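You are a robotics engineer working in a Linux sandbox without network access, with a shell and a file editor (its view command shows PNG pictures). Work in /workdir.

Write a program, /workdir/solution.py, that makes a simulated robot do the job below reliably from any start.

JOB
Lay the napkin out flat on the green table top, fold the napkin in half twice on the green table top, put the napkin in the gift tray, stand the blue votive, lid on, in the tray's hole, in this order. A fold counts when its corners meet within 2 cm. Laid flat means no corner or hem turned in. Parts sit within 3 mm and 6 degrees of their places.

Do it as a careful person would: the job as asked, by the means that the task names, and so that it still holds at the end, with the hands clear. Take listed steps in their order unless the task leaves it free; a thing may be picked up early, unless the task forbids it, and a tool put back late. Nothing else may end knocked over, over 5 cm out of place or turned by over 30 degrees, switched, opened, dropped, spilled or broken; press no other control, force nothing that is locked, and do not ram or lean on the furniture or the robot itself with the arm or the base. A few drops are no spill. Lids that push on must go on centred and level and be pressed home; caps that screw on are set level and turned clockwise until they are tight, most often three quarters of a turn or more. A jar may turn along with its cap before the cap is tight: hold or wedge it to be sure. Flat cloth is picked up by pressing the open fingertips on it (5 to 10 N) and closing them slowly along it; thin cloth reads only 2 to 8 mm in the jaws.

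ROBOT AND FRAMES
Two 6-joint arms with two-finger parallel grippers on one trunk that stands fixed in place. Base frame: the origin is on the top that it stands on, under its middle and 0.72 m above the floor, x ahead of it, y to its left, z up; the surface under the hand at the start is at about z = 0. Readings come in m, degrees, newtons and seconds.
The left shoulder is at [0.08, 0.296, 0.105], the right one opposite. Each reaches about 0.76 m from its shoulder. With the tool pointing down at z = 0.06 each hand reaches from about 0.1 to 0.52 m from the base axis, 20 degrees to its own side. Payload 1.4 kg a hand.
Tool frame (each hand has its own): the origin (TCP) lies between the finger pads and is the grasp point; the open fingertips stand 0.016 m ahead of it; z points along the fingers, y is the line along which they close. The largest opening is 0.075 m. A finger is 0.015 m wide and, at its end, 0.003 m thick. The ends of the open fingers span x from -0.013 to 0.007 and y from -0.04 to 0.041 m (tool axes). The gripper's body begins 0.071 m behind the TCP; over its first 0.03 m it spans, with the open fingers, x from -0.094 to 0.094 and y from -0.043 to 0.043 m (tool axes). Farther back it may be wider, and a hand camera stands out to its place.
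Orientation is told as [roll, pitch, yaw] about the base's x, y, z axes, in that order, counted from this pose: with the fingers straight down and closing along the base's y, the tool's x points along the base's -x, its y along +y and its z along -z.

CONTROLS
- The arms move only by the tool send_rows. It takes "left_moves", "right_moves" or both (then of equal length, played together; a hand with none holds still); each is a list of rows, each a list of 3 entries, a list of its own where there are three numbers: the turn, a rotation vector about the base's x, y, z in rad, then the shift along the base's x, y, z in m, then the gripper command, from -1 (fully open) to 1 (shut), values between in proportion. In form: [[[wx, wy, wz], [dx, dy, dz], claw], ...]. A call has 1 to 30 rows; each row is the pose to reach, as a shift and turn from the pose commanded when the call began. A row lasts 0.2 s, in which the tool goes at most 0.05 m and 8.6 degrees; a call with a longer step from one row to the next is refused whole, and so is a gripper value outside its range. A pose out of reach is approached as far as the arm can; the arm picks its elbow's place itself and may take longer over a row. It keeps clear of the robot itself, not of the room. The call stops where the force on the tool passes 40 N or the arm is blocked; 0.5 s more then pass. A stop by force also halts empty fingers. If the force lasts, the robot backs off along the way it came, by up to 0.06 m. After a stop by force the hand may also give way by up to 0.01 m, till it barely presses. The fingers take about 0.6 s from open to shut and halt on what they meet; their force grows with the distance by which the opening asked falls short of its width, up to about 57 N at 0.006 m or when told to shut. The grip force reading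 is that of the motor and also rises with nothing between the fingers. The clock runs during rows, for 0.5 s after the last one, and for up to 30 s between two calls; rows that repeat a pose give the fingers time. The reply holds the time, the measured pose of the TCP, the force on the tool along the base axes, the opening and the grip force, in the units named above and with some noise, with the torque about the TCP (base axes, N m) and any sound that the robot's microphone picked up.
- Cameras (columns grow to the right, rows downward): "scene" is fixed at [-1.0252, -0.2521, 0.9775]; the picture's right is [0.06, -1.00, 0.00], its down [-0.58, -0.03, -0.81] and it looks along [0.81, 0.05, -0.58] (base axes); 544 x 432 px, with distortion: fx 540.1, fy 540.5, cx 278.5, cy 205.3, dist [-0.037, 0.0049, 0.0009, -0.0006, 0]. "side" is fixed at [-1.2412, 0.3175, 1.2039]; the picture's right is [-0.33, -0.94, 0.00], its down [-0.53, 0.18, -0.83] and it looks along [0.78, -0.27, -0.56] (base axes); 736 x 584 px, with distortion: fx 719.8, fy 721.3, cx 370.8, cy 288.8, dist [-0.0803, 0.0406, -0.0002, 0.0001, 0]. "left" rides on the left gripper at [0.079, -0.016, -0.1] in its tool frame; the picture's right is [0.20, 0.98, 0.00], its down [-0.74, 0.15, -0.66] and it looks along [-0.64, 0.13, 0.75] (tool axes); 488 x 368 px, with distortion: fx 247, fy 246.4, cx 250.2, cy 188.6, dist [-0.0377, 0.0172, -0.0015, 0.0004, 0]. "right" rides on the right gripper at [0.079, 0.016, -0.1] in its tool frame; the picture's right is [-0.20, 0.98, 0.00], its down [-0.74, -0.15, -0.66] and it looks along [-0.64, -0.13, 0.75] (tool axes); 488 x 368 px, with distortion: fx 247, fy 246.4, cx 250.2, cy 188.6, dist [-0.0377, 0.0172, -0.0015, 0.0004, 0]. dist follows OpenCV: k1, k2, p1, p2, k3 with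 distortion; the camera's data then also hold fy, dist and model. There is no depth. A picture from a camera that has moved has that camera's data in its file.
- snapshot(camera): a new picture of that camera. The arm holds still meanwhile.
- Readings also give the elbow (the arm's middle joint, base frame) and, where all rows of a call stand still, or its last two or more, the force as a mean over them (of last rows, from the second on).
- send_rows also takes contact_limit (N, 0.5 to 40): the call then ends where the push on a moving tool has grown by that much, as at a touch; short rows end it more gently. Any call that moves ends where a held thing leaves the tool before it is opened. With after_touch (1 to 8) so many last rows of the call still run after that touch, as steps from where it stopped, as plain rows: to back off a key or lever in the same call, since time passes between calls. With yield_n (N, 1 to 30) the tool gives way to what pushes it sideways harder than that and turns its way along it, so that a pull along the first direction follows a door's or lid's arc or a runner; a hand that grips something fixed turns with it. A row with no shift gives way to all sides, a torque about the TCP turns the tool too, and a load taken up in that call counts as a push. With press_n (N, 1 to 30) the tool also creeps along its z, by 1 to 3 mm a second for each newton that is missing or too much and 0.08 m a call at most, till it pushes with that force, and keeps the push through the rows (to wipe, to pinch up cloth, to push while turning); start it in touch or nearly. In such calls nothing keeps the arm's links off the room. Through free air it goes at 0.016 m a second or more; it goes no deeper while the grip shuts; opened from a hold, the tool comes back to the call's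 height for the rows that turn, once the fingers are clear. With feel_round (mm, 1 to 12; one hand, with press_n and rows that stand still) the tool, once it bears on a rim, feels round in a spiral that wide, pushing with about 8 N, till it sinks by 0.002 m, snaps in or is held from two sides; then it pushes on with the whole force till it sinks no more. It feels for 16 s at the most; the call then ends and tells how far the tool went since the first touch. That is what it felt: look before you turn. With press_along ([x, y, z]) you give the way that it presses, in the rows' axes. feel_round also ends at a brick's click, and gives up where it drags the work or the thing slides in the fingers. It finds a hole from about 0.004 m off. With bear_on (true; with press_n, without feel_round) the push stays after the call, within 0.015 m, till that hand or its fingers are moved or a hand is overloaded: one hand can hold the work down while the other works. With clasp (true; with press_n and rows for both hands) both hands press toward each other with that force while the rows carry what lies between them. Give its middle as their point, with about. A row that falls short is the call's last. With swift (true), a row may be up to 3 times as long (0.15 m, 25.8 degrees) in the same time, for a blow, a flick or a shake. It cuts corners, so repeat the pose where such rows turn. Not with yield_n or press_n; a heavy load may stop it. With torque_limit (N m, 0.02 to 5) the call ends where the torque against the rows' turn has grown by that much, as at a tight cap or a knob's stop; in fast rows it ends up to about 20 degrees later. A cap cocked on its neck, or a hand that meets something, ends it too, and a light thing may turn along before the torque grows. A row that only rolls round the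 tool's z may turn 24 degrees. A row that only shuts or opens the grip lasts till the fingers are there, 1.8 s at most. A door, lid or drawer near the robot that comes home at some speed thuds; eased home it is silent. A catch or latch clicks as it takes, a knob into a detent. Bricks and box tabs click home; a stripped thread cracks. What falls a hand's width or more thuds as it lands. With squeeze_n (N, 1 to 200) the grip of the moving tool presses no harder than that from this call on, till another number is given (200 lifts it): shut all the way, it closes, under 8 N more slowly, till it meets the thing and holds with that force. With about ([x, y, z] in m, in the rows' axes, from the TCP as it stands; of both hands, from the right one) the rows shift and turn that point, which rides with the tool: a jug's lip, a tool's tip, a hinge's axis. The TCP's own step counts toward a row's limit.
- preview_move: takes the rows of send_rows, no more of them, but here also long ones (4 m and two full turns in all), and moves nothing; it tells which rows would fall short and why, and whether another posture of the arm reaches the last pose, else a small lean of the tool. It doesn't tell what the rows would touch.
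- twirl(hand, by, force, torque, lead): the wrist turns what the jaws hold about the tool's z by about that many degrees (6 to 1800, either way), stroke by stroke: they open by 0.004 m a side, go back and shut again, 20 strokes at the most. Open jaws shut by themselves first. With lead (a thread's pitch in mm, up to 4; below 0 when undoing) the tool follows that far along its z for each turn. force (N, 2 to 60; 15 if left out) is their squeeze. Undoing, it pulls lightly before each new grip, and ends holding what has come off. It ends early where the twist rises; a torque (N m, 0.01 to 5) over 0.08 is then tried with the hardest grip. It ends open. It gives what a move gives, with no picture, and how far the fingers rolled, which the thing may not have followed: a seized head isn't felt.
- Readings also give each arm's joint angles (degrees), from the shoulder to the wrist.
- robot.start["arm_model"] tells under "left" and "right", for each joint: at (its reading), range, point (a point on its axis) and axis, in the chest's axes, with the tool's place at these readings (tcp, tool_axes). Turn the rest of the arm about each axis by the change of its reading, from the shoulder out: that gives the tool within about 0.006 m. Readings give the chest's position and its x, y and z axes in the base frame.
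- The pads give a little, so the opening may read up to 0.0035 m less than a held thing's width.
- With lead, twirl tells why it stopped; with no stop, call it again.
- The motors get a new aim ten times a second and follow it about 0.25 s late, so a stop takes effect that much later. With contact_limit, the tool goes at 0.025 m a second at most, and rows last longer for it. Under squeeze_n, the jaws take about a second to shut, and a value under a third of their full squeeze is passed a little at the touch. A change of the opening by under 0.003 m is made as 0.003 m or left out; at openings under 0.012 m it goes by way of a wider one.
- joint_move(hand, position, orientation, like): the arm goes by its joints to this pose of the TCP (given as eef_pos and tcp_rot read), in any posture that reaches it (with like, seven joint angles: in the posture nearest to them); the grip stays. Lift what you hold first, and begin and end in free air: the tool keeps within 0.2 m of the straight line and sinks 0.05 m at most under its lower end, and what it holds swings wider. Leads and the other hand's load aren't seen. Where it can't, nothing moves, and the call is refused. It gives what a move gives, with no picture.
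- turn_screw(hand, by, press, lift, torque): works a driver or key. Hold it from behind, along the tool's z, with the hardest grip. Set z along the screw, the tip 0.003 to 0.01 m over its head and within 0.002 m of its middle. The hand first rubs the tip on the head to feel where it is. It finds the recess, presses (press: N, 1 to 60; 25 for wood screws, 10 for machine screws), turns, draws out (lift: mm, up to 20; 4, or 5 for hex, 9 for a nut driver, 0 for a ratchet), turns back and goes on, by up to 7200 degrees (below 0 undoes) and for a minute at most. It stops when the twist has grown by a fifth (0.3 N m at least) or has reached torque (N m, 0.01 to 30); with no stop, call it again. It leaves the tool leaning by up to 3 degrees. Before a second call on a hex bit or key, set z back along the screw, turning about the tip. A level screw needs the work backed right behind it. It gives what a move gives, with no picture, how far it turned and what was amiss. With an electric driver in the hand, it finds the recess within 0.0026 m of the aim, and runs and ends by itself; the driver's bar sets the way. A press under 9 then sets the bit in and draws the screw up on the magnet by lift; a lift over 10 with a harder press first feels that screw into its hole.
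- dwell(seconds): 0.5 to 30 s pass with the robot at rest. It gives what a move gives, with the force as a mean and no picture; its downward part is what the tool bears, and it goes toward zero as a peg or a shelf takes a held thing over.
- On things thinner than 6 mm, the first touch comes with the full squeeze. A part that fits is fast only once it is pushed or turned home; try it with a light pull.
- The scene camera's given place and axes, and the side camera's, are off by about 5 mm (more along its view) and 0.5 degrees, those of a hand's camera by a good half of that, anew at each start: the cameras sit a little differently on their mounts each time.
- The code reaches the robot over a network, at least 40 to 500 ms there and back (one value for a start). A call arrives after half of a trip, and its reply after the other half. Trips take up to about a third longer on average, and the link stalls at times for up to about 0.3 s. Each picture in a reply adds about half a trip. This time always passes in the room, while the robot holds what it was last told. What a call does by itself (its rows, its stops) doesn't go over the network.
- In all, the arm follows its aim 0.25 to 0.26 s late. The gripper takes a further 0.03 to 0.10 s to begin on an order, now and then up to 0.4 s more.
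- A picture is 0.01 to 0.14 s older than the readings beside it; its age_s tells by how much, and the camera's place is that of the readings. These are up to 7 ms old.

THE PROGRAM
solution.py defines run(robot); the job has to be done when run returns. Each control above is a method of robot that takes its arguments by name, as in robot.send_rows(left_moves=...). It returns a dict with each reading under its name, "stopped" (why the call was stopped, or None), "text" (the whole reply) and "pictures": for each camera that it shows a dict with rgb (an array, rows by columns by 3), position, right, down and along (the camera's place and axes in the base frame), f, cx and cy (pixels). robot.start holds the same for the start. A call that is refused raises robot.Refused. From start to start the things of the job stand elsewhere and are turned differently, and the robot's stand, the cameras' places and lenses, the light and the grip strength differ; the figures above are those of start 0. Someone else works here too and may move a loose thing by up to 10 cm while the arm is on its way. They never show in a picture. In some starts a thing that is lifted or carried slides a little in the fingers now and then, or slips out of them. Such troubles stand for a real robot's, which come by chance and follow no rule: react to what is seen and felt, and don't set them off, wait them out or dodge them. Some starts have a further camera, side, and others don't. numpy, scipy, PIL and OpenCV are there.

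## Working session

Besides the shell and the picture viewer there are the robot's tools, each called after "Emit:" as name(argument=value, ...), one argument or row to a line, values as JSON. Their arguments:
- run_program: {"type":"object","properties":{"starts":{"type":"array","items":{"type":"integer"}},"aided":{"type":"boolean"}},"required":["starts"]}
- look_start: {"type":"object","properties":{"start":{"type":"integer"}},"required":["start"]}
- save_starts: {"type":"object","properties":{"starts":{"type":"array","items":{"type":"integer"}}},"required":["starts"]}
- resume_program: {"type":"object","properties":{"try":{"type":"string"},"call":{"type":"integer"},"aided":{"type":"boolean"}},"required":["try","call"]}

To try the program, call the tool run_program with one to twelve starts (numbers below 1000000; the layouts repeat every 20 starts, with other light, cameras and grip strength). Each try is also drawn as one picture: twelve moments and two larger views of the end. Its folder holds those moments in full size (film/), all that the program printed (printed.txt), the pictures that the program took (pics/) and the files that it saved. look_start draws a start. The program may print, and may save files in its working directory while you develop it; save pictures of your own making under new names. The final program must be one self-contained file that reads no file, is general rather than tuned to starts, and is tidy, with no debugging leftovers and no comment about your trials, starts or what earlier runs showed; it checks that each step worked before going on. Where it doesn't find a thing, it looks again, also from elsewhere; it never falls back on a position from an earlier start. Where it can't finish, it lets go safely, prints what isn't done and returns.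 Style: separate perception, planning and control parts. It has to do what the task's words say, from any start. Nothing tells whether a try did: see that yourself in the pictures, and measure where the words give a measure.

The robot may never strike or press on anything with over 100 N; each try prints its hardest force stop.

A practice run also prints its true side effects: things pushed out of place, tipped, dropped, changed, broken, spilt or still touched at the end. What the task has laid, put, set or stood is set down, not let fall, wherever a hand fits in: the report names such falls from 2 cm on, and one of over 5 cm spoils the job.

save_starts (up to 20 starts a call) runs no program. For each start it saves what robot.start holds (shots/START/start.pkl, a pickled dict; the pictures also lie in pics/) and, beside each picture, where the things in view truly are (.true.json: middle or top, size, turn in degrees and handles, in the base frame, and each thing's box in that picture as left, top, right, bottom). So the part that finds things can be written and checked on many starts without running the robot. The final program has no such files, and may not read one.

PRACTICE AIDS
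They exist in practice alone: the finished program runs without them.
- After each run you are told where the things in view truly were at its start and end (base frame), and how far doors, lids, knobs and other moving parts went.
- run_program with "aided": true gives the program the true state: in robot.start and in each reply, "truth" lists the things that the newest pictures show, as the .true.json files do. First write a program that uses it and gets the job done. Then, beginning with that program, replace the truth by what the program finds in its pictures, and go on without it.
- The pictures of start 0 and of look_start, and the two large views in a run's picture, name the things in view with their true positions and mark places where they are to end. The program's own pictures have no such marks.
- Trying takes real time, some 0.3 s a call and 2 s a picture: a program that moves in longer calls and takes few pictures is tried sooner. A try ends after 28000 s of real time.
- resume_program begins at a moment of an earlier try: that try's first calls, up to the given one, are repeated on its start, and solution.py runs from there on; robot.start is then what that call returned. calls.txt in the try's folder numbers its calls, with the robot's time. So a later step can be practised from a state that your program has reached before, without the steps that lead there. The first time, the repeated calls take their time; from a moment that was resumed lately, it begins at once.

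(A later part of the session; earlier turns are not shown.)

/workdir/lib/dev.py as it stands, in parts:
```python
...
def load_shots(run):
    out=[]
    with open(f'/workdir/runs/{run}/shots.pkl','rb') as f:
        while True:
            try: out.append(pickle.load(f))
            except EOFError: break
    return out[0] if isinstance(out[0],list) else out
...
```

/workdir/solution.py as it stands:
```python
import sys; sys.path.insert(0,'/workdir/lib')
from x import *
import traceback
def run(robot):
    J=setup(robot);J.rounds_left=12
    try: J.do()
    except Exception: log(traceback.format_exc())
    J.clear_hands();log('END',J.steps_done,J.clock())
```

```bash
cd /workdir && for s in 120 121 123; do echo == $s; grep -A9 "^FOLD" runs/081_start$s/log.txt | grep -v "^FOLD\|^DONE\|^--\|SPREAD" | sed 's/views . //' | cut -c1-135; done; cat lib/tp.py; cat lib/fv.py
```

```text
== 120
   EMPTY right [207, -126, 4] 0.0 [-1.1, 1.9, 8.5]
   EMPTY right [206, -131, 4] 0.0 [-1.1, 3.8, 8.6]
   pinch l t151 #72 [207, 149] lean -7 yaw -89 tip [208, 148, 2] 0.0015 OK
   pinch r t151 #72 [210, -124] lean -7 yaw 91 tip [207, -138, 4] 0.0015 OK
   ! send_rows 157.5  ["right hand out of reach, approached as far as the arm can: row 4 (row 4: the arm would meet the robot's body; s
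 fold done True t159 #76
SURVEY s5 t166 #81 area 0.56 [198, 357, 141, 317] 0.54 0.92O0:- 0.74O0:2 0.68O0:- 0.57W0:3 0.35O1:0
    true [[283, 169, 1], [290, 134, 1], [241, -177, 7], [312, -131, 1]] [36, 315, 85, 301] 349
SURVEY s6 t179 #88 area 0.56 [191, 357, 143, 320] 0.54 0.93O0:- 0.70O0:2 0.60W0:3 0.60O1:- 0.55O1:0
   pinch l t418 #189 [219, 137] lean -7 yaw -91 tip [218, 138, 1] 0.0015 OK
   pinch r t418 #189 [214, -138] lean -7 yaw 89 tip [213, -138, 3] 0.0017 OK
 fold done True t427 #193
SURVEY s13 t440 #198 area 0.53 [159, 321, 159, 318] 0.5 0.97W1:- 0.61O0:- 0.58W0:0 0.44O1:2
    true [[286, 153, 4], [274, -157, 1], [270, -166, 6], [276, 141, 4]] [310, 11, 307, 16] 319
   pinch r t461 #203 [257, -2] lean -4 yaw -2 tip [258, -4, 3] 0.0086 OK
   pinch l t472 #207 [140, 1] lean 0 yaw 178 tip [142, 4, 1] 0.0017 OK
 fold done True t481 #211
SURVEY s14 t487 #216 area 0.29 [151, 158, 179, 173] 0.28 0.66O1:2 0.54O0:- 0.52O1:- 0.29W1:- 0.06W0:0
    true [[201, 78, 5], [225, 49, 1], [284, 42, 3], [261, 24, 1]] [38, 59, 29, 81] 90
SURVEY s15 t496 #221 area 0.29 [149, 157, 174, 168] 0.28 0.66O1:2 0.46O1:- 0.46O1:- 0.04W0:0
    true [[201, 78, 5], [225, 49, 1], [284, 42, 3], [261, 24, 1]] [38, 59, 29, 81] 90
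   pinch l t512 #227 [254, 15] lean 0 yaw -40 tip [246, 10, 1] 0.0019 OK
== 121
   pinch l t126 #61 [229, 139] lean -7 yaw -89 tip [228, 136, 3] 0.0017 OK
   pinch r t126 #61 [233, -126] lean -7 yaw 91 tip [231, -125, 4] 0.0017 OK
 fold done True t135 #65
SURVEY s4 t141 #70 area 0.51 [157, 322, 163, 313] 0.51 0.90O0:- 0.84W1:- 0.71O1:- 0.65O1:2 0.61W0:0
    true [[299, 142, 1], [258, -157, 12], [253, -172, 11], [275, 139, 4]] [302, 16, 312, 24] 317
   pinch r t158 #75 [260, -14] lean -4 yaw -4 tip [259, -12, 4] 0.0027 OK
   pinch l t168 #79 [141, -5] lean 0 yaw 176 tip [145, -11, 7] 0.002 OK
 fold done True t177 #83
SURVEY s5 t184 #88 area 0.28 [157, 163, 184, 157] 0.27 0.88O0:- 0.39W0:0
    true [[273, 33, 1], [239, 37, 1], [229, 38, 1], [258, 17, 9]] [34, 10, 37, 23] 44
SURVEY s6 t191 #92 area 0.28 [154, 157, 186, 155] 0.27 0.76O0:- 0.29W0:0 0.02O1:1
    true [[273, 33, 1], [239, 37, 1], [229, 38, 1], [258, 17, 9]] [34, 10, 37, 23] 44
   pinch l t203 #97 [240, 6] lean -16 yaw -75 tip [233, -6, 7] 0.0017 OK
== 123
   pinch l t242 #105 [229, 136] lean -7 yaw -91 tip [227, 136, 3] 0.0016 OK
   pinch r t242 #105 [223, -138] lean -7 yaw 89 tip [222, -140, 3] 0.0016 OK
 fold done True t250 #109
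SURVEY s7 t258 #114 area 0.52 [156, 312, 156, 311] 0.5 0.93O0:- 0.89W1:- 0.82O1:1 0.78W0:0
    true [[284, 153, 1], [284, -157, 1], [281, -157, 3], [281, 158, 5]] [310, 4, 315, 7] 315
   pinch r t272 #119 [260, 1] lean -4 yaw -0 tip [259, -1, 2] 0.0023 OK
   ! send_rows 282.2 stopped in row 10 (left hand): the held thing left the tool; the commanded pose is now the measured one []
   pinch l t282 #123 [145, 2] lean 0 yaw 180 tip [149, 4, 5] 0.0022 OK
 fold done True t291 #127
SURVEY s8 t299 #132 area 0.28 [151, 158, 181, 163] 0.27 0.95O1:- 0.93O0:2 0.87O0:- 0.85W1:- 0.21O0:- 0.12W0:3
    true [[276, 37, 5], [299, 17, 10], [302, 15, 7], [279, 28, 9]] [31, 5, 26, 10] 34
SURVEY s9 t309 #138 area 0.27 [150, 156, 182, 157] 0.27 0.93O1:- 0.92O0:2 0.82W1:- 0.50O1:- 0.22O0:- 0.13W0:3
    true [[276, 37, 5], [299, 17, 10], [302, 15, 7], [279, 28, 9]] [31, 5, 26, 10] 34
import sys; sys.path.insert(0,'/workdir/lib')
from cview import *
# usage: tp.py cols scale run:tag ...  top views of every picture with the fused outline
cols,sc=int(sys.argv[1]),float(sys.argv[2]);ims=[]
for a in sys.argv[3:]:
    r,_,tag=a.partition(':');S=[s for s in load_shots(r) if s['tag']==tag and s['cam']!='scene']
    M=ClothMap([.2,0],.4,FE.open_table)
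    for s in S:M.add(view_of(s))
    q=M.quadrangle();c=q.mean(0);hx,hy=np.ptp(q,axis=0)/2+.025;T=truth_of(S[-1]);print(a,(1000*q).round().astype(int).tolist(),T and (1000*np.array(T['centre'])).round())
    for cv,s in zip(M.views,S):
        im=draw_cloth(cv,T=truth_of(s),sc=sc);N=im.shape[0]
        px=lambda p:(int(N-1-(p[1]-cv.origin[1])*1000*sc),int(N-1-(p[0]-cv.origin[0])*1000*sc))
        for i in range(4):cv2.line(im,px(q[i-1]),px(q[i]),(255,255,0),1)
        a_,b_=px(c+[hx,hy]),px(c-[hx,hy]);im=np.ascontiguousarray(im[a_[1]:b_[1],a_[0]:b_[0]])
        cv2.putText(im,f"{r[:3]} {r[9:]} {tag} {s['cam'][0]} {(1000*cv.view.place).round().astype(int)}",(3,12),0,.45,(255,255,0),1);ims.append(im)
h,w=np.max([i.shape[:2] for i in ims],0);ims=[np.pad(i,((0,h-i.shape[0]),(0,w-i.shape[1]),(0,0))) for i in ims]
ims+=[0*ims[0]]*(-len(ims)%cols);cv2.imwrite('/workdir/view/b.png',np.vstack([np.hstack(ims[i:i+cols]) for i in range(0,len(ims),cols)])[...,::-1])
import sys; sys.path.insert(0,'/workdir/lib')
from dev import *
# usage: fv.py cols scale run[:tagprefix,...] ...   whole hand pictures, upright, with true corners
cols,sc=int(sys.argv[1]),float(sys.argv[2]);ims=[]
for a in sys.argv[3:]:
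    r,_,sel=a.partition(':')
    for s in load_shots(r):
        if s['cam'] in HANDS and s['tag'].startswith(tuple(sel.split(','))):
            im=s['pic']['rgb'].copy();T=truth_of(s);v=view_of(s)
            for i,p in enumerate(T['own_corners'] if T else []):
                u=v.project(np.array(p))
                if np.all(np.abs(u)<2000):q=tuple(u.astype(int).tolist());cv2.circle(im,q,2,(0,0,255),-1);cv2.putText(im,str(i),(q[0]+3,q[1]-3),0,.45,(0,0,255),1)
            im=cv2.resize(im[:300],None,fx=sc,fy=sc,interpolation=cv2.INTER_AREA);cv2.putText(im,f"{r[:3]} {r[9:]} {s['tag']} {s['cam'][0]}",(3,12),0,.45,(255,255,0),1);ims.append(im)
ims+=[0*ims[0]]*(-len(ims)%cols);cv2.imwrite('/workdir/view/b.png',np.vstack([np.hstack(ims[i:i+cols]) for i in range(0,len(ims),cols)])[...,::-1])
```

```bash
cd /workdir && python3 lib/tp.py 4 1.15 081_start120:s13 081_start120:s14 081_start121:s4 081_start121:s5 081_start123:s7 081_start123:s8
```

```text
081_start120:s13 [[118, -158], [277, -168], [287, 152], [129, 159]] [204.  -2.   3.]
081_start120:s14 [[123, -111], [274, -114], [281, 44], [103, 60]] [188. -25.   7.]
081_start121:s4 [[113, -162], [268, -179], [300, 141], [137, 150]] [202.  -9.   3.]
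081_start121:s5 [[116, -136], [273, -123], [274, 41], [91, 19]] [186. -50.   5.]
081_start123:s7 [[129, -156], [284, -159], [286, 154], [130, 155]] [210.   0.   2.]
081_start123:s8 [[120, -106], [269, -132], [305, 22], [126, 56]] [208. -39.   4.]
```

View /workdir/view/b.png

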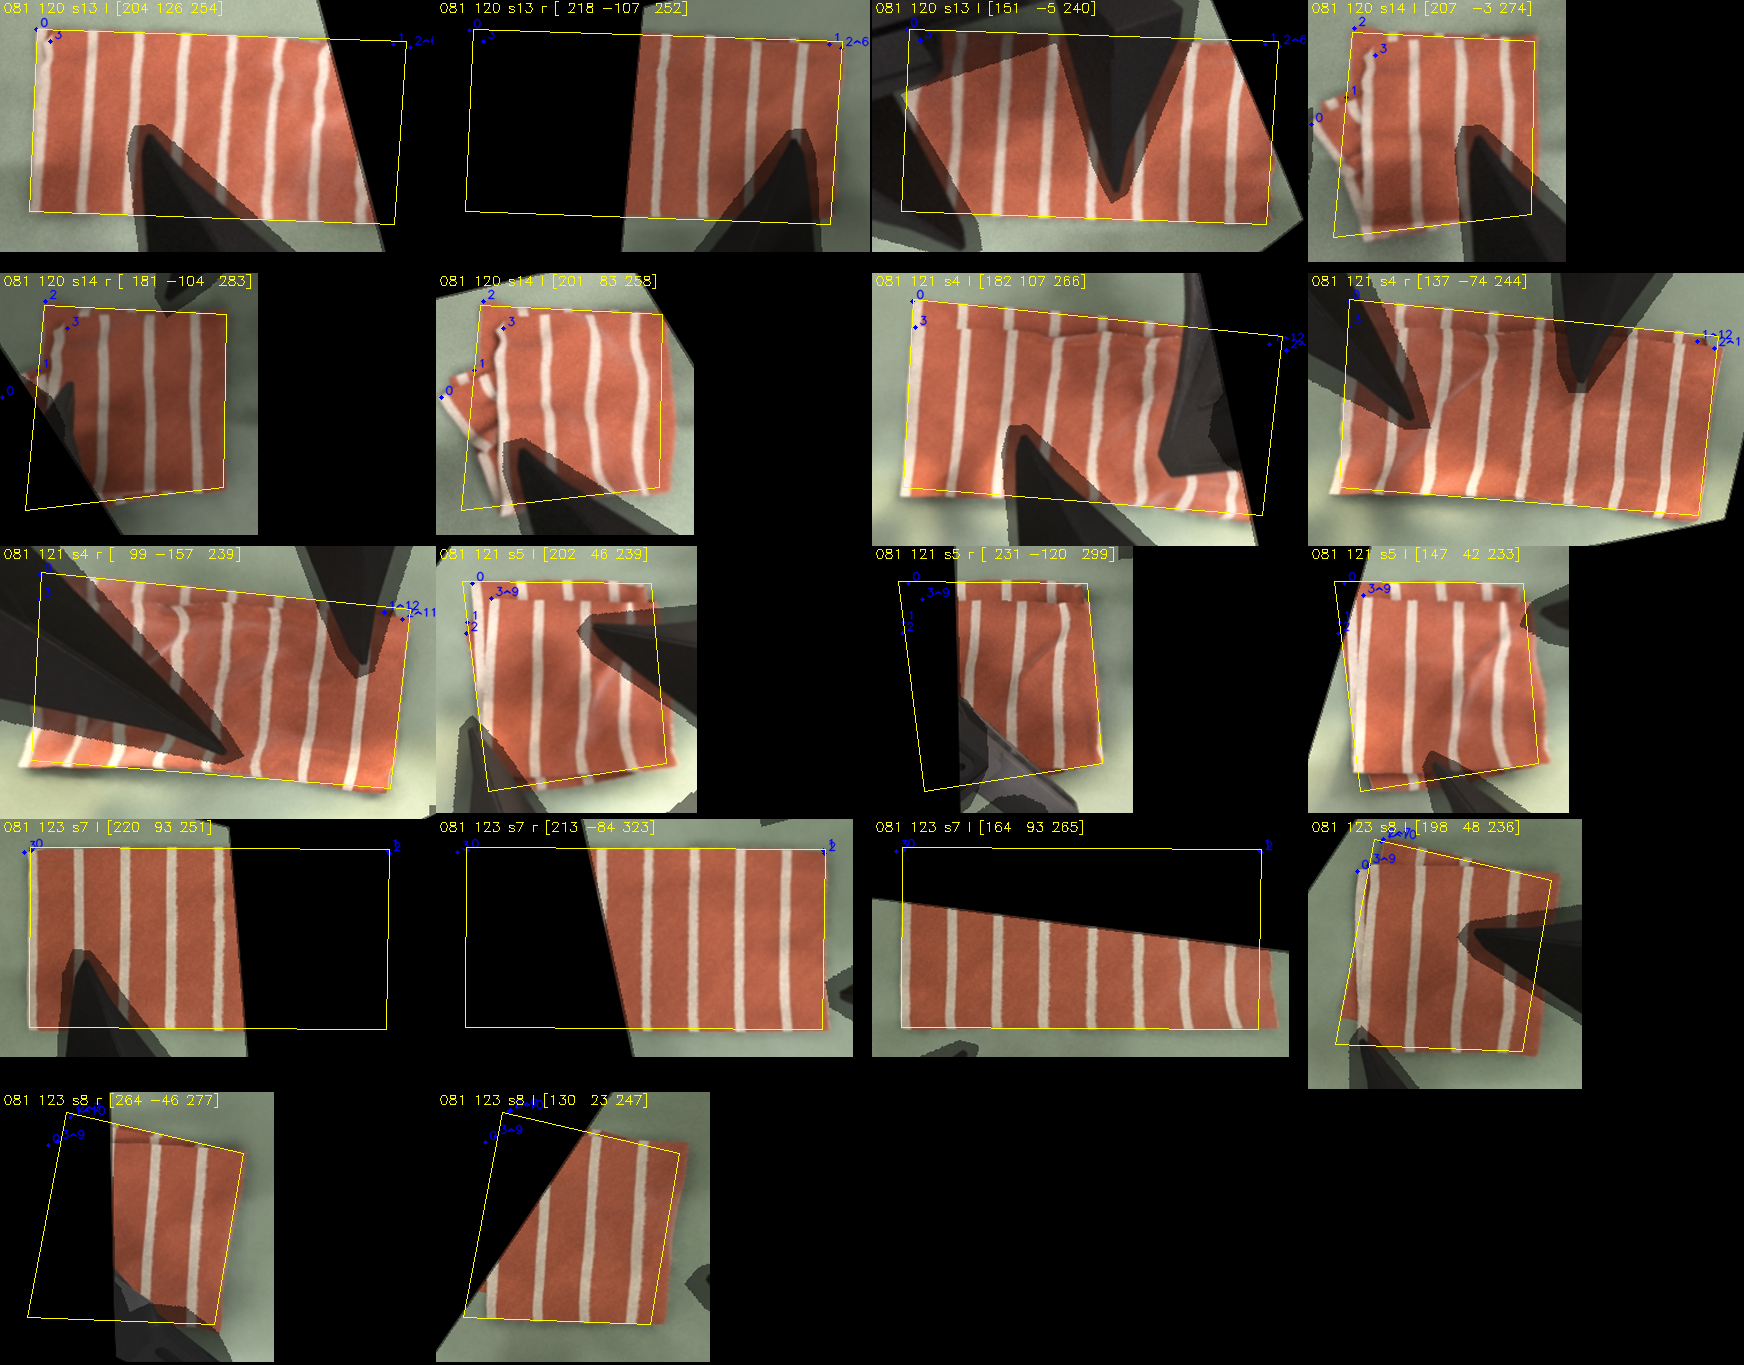

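```bash
cd /workdir && ls -d runs/019* runs/026* runs/027* runs/029* runs/03[012]*; for r in 019 026 027 031; do for d in runs/${r}_*; do echo $d; grep TRUTH $d/log.txt | cut -c1-140 | head -5; python3 - <<E
import sys;sys.path.insert(0,'/workdir/lib')
from dev import *
print([(s['tag'],s['cam'][0]) for s in load_shots('$d'[5:])][3:])
E
done; done
```

```text
runs/019_start4
runs/026_start4
runs/027_start4
runs/029_start4
runs/030_start4
runs/031_start4
runs/032_start4
runs/019_start4
TRUTH drag 293.2 0.5 [[298, -149, 5], [281, 160, 1], [307, 154, 1], [298, -160, 10]]
TRUTH top 318.1 0.09 [[321, -11, 49], [288, 19, 40], [310, 4, 58], [319, -19, 48]]
TRUTH side 327.6 0.08 [[321, -14, 50], [288, 17, 40], [309, -1, 59], [318, -22, 49]]
TRUTH end 331.3 0.24 [[319, -80, 9], [288, -59, 7], [317, -70, 5], [323, -80, 1]]
TRUTH a 346.6 0.25 [[319, -79, 9], [288, -58, 7], [316, -69, 5], [323, -80, 1]]
[('end', 'r'), ('a', 'r')]
runs/026_start4
TRUTH top 369.1 0.07 [[319, 32, 3], [315, 87, 23], [319, 87, 22], [328, 20, 20]]
TRUTH end 372.9 0.24 [[320, 16, 1], [322, -4, 7], [322, 1, 8], [329, -17, 1]]
TRUTH fold2 383.2 0.26 [[320, 16, 1], [322, -4, 6], [323, 0, 7], [329, -17, 1]]
TRUTH pinched 397.0 0.24 [[318, 15, 1], [321, -8, 5], [321, -5, 6], [329, -18, 1]]
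TRUTH up 400.3 0.09 [[318, -55, 28], [316, -31, 53], [317, -31, 54], [307, -99, 8]]
[('pinched', 'r'), ('up', 'r'), ('over', 'r'), ('laid', 'r'), ('tray', 'r')]
runs/027_start4
TRUTH top 369.3 0.08 [[278, 21, 21], [307, 36, 46], [308, 36, 46], [277, -1, 34]]
TRUTH hang 378.9 0.08 [[277, 26, 21], [307, 40, 46], [308, 41, 46], [276, 3, 33]]
TRUTH 0.155 381.1 0.08 [[276, 3, 1], [306, 21, 22], [307, 22, 22], [272, -16, 9]]
TRUTH 0.14 383.4 0.1 [[275, 1, 1], [314, 21, 12], [315, 21, 11], [275, -21, 1]]
TRUTH 0.125 385.5 0.12 [[274, 1, 1], [317, 19, 3], [318, 19, 2], [272, -22, 1]]
[('0.14', 'l'), ('0.125', 'l'), ('0.11', 'l'), ('0.085', 'l'), ('0.05', 'l'), ('0.02', 'l'), ('0.012', 'l'), ('free', 'l'), ('free', 'r')]
runs/031_start4
TRUTH top 330.9 0.08 [[302, 74, 1], [313, 103, 20], [314, 102, 21], [291, 57, 19]]
TRUTH brush 334.1 0.14 [[318, 34, 1], [313, 24, 4], [320, 27, 3], [282, -24, 1]]
TRUTH brush2 336.9 0.18 [[324, -59, 1], [320, -73, 4], [326, -71, 4], [291, -120, 3]]
TRUTH end 341.3 0.26 [[325, -173, 3], [321, -190, 6], [326, -190, 6], [294, -234, 1]]
TRUTH fold2 349.0 0.27 [[325, -172, 3], [321, -189, 6], [326, -190, 6], [294, -233, 1]]
[('end', 'r'), ('fold2', 'r')]
```

```bash
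cd /workdir && cat lib/pv.py | head -30; python3 lib/pv.py 6 290 026_start4:top,end,fold2 027_start4:hang,0.14,0.11,0.05,free 031_start4:top,fold2 019_start4:top,side,a; cat runs/027_start4/solution.py | head -40
```

```text
import sys; sys.path.insert(0,'/workdir/lib')
from dev import *
# usage: pv.py cols size run[:tag,tag] ...   hand pictures cropped to the napkin
cols,n=int(sys.argv[1]),int(sys.argv[2]);ims=[]
for a in sys.argv[3:]:
    r,_,sel=a.partition(':')
    for s in load_shots(r):
        if s['cam'] in HANDS and any(s['tag']==t or t.endswith('*') and s['tag'].startswith(t[:-1]) for t in sel.split(',')):
            v=view_of(s);T=truth_of(s);k=(v.colours.red>.5)&v.free;k=ndimage.binary_opening(k,iterations=2)
            if k.sum()<500:continue
            ys,xs=np.nonzero(k);c=np.array([xs.min()+xs.max(),ys.min()+ys.max()])/2;w=int(max(np.ptp(xs),np.ptp(ys))+24)
            im=cv2.resize(cv2.getRectSubPix(s['pic']['rgb'],(w,w),tuple(map(float,c))),(n,n),interpolation=cv2.INTER_CUBIC)
            for i,p in enumerate(T['own_corners'] if T else []):
                u=(v.project(np.array(p))-c+w/2)*n/w
                if np.all(np.abs(u)<2000):q=tuple(u.astype(int).tolist());cv2.circle(im,q,2,(0,0,255),-1);cv2.putText(im,str(i),(q[0]+3,q[1]-3),0,.45,(0,0,255),1)
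            cv2.putText(im,f"{r[:3]} {r[9:]} {s['tag']} {s['cam'][0]}",(3,12),0,.45,(255,255,0),1);ims.append(im)
ims+=[0*ims[0]]*(-len(ims)%cols);cv2.imwrite('/workdir/view/b.png',np.vstack([np.hstack(ims[i:i+cols]) for i in range(0,len(ims),cols)])[...,::-1])
import sys; sys.path.insert(0,'/workdir/lib')
from x import *
def run(robot):
    J=setup(robot,'013_start4');m,e,H=J.motion,J.eyes,J.hands;e.tag='close';h=Rr
    tighten(J,[h]);c=np.array([.246,.0])
    mv=lambda y,z,l:Move([c[0],y,z],tool_axes(0,[.1 if z>.1 else 0,l]))
    m.go({h:[mv(0,.19,.3),mv(.04,.18,.75)]},speed=.12,rest=2);shot(J,'top',h)
    e.tag='side'
    p=np.array([.15,.17,.07]);ax=turn([0,0,R(-60)])@tool_axes(0,[.9,0])
    q=best_lookout(m.arms[L],e.cameras[L],disc_points([.28,.0],.05,.02),m.joints(L),m.balls(Rr),lowest=.03);m.travel({L:q},floor=.03);shot(J,'hang',L)
    for y,z in((.02,.155),(.0,.14),(-.02,.125),(-.04,.11),(-.07,.085),(-.11,.05),(-.145,.02),(-.175,.012)):
        m.go({h:mv(y,z,.75)},speed=.12);log(m.tip(h)[0],m.tip(h)[1][:,2]);shot(J,f'{z}',L)
    m.go({Rr:Move(m.aim(Rr)[0]-[0,.012,0],opening=.03)},least_rows=4)
    m.go({Rr:Move(m.aim(Rr)[0]+[0,-.03,.06])});shot(J,'free',L,Rr)
```

View /workdir/view/b.png

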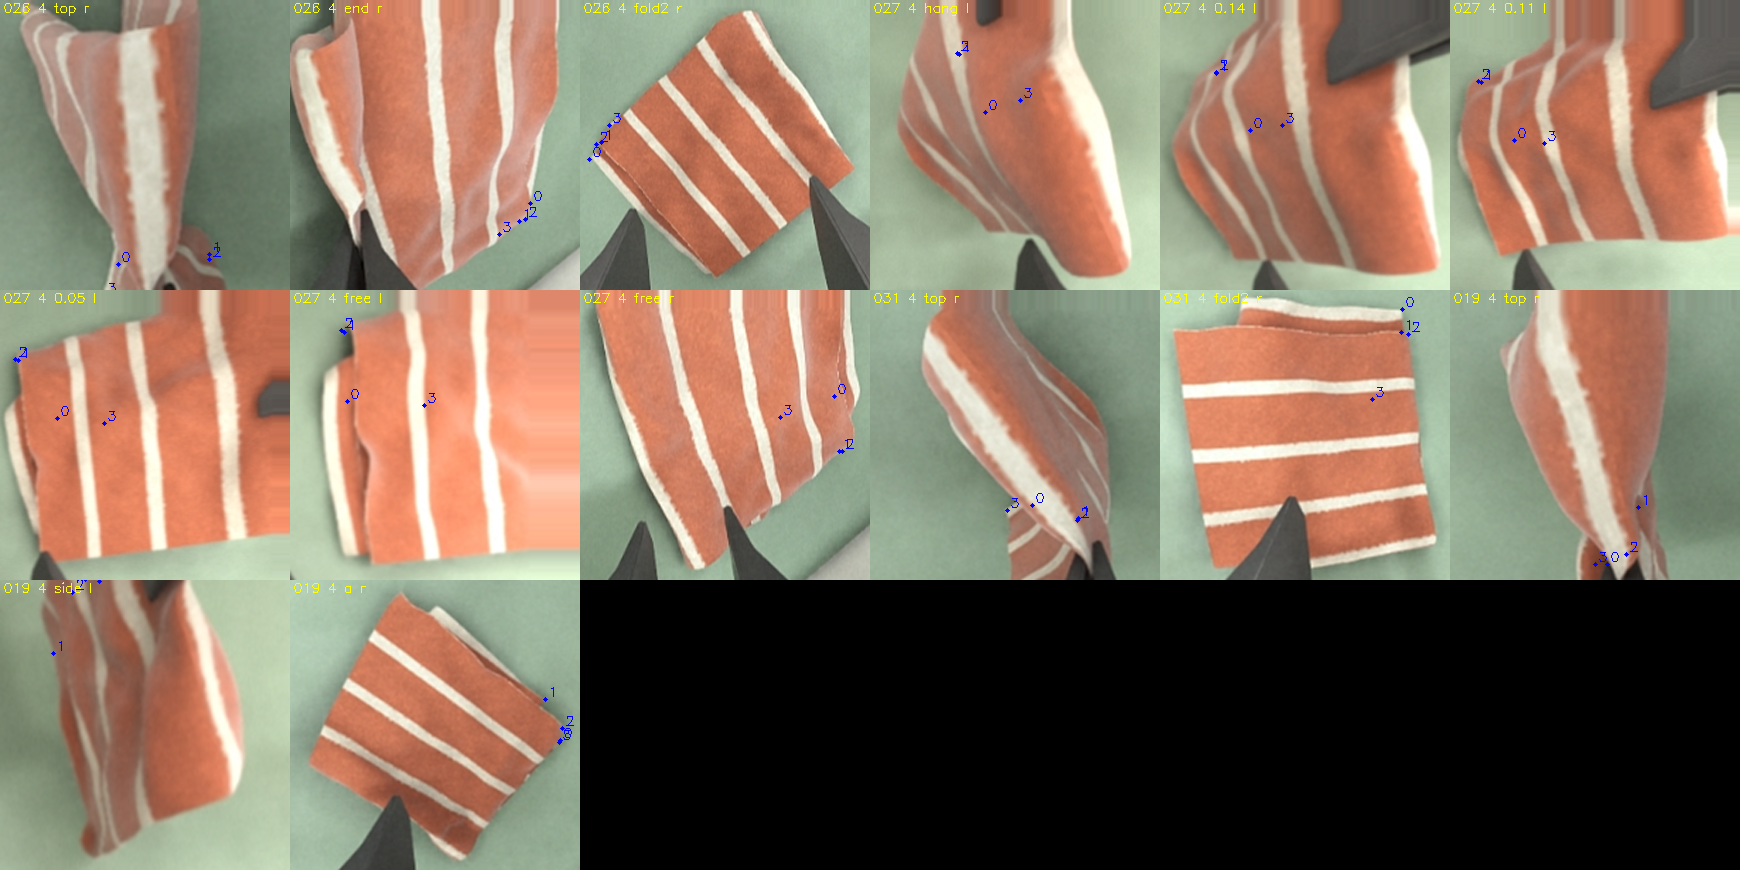

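```bash
cd /workdir && cat runs/079_start114/solution.py | head -20; grep -h "TRUTH\|true" runs/079_start114/log.txt | cut -c1-150 | head -3; cat runs/080_start114/solution.py; ls runs/068_start114 runs/058_start114
```

```text
import sys; sys.path.insert(0,'/workdir/lib')
from x import *
def run(robot):
    J=setup(robot,'068_start114');m,H,e=J.motion,J.hands,J.eyes;J.diagnose=False
    C=lambda:np.array(J.K['kin']['own_corners'])
    n=saved_map(J,'068_start114','s0');q=n.quadrangle()
    H.iron({Rr:corner_wipe(m.arms[Rr],q,1),L:corner_wipe(m.arms[L],q,2)})
    n=J.survey(np.array([at_height(q.mean(0)+[a*.09,b*.17],0) for a in(-1,0,1) for b in np.linspace(-1,1,5)]));log(mm(n.quadrangle()))
    wrapm(H,'through',lambda r,st,**k:k.get('rest')==2 and truth(J,'f2hang',Rr))
    ok,n=J.fold(second_fold,n);log('SPREAD',ok,spread_of(C()),mm(n.quadrangle()))
    true [[317, 158, 8], [312, 151, 1], [314, -162, 4], [318, -152, 7]] [11, 313, 11, 310] 320
  TRUTH f2hang t210 #19 0.08 [[287, 96, 44], [279, 81, 38], [280, 49, 24], [273, 37, 34]] [18, 35, 17, 61] tips [147, 63, 161] [250, 56, 166]
    true [[276, 6, 10], [264, 8, 2], [269, 7, 1], [258, -42, 1]] [15, 5, 50, 52] 51
import sys; sys.path.insert(0,'/workdir/lib')
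from x import *
def run(robot):
    J=setup(robot,'079_start114');J.diagnose=False;J.truthful=True
    exec(open('/workdir/lib/f2d.py').read(),globals())
    flick(J,WAYS[variant('f2f')])
runs/058_start114:
calib.pkl
calls.txt
film
film.png
log.txt
pics
printed.txt
shots.pkl
solution.py

runs/068_start114:
calib.pkl
calls.txt
film
film.png
log.txt
pics
printed.txt
shots.pkl
solution.py
```

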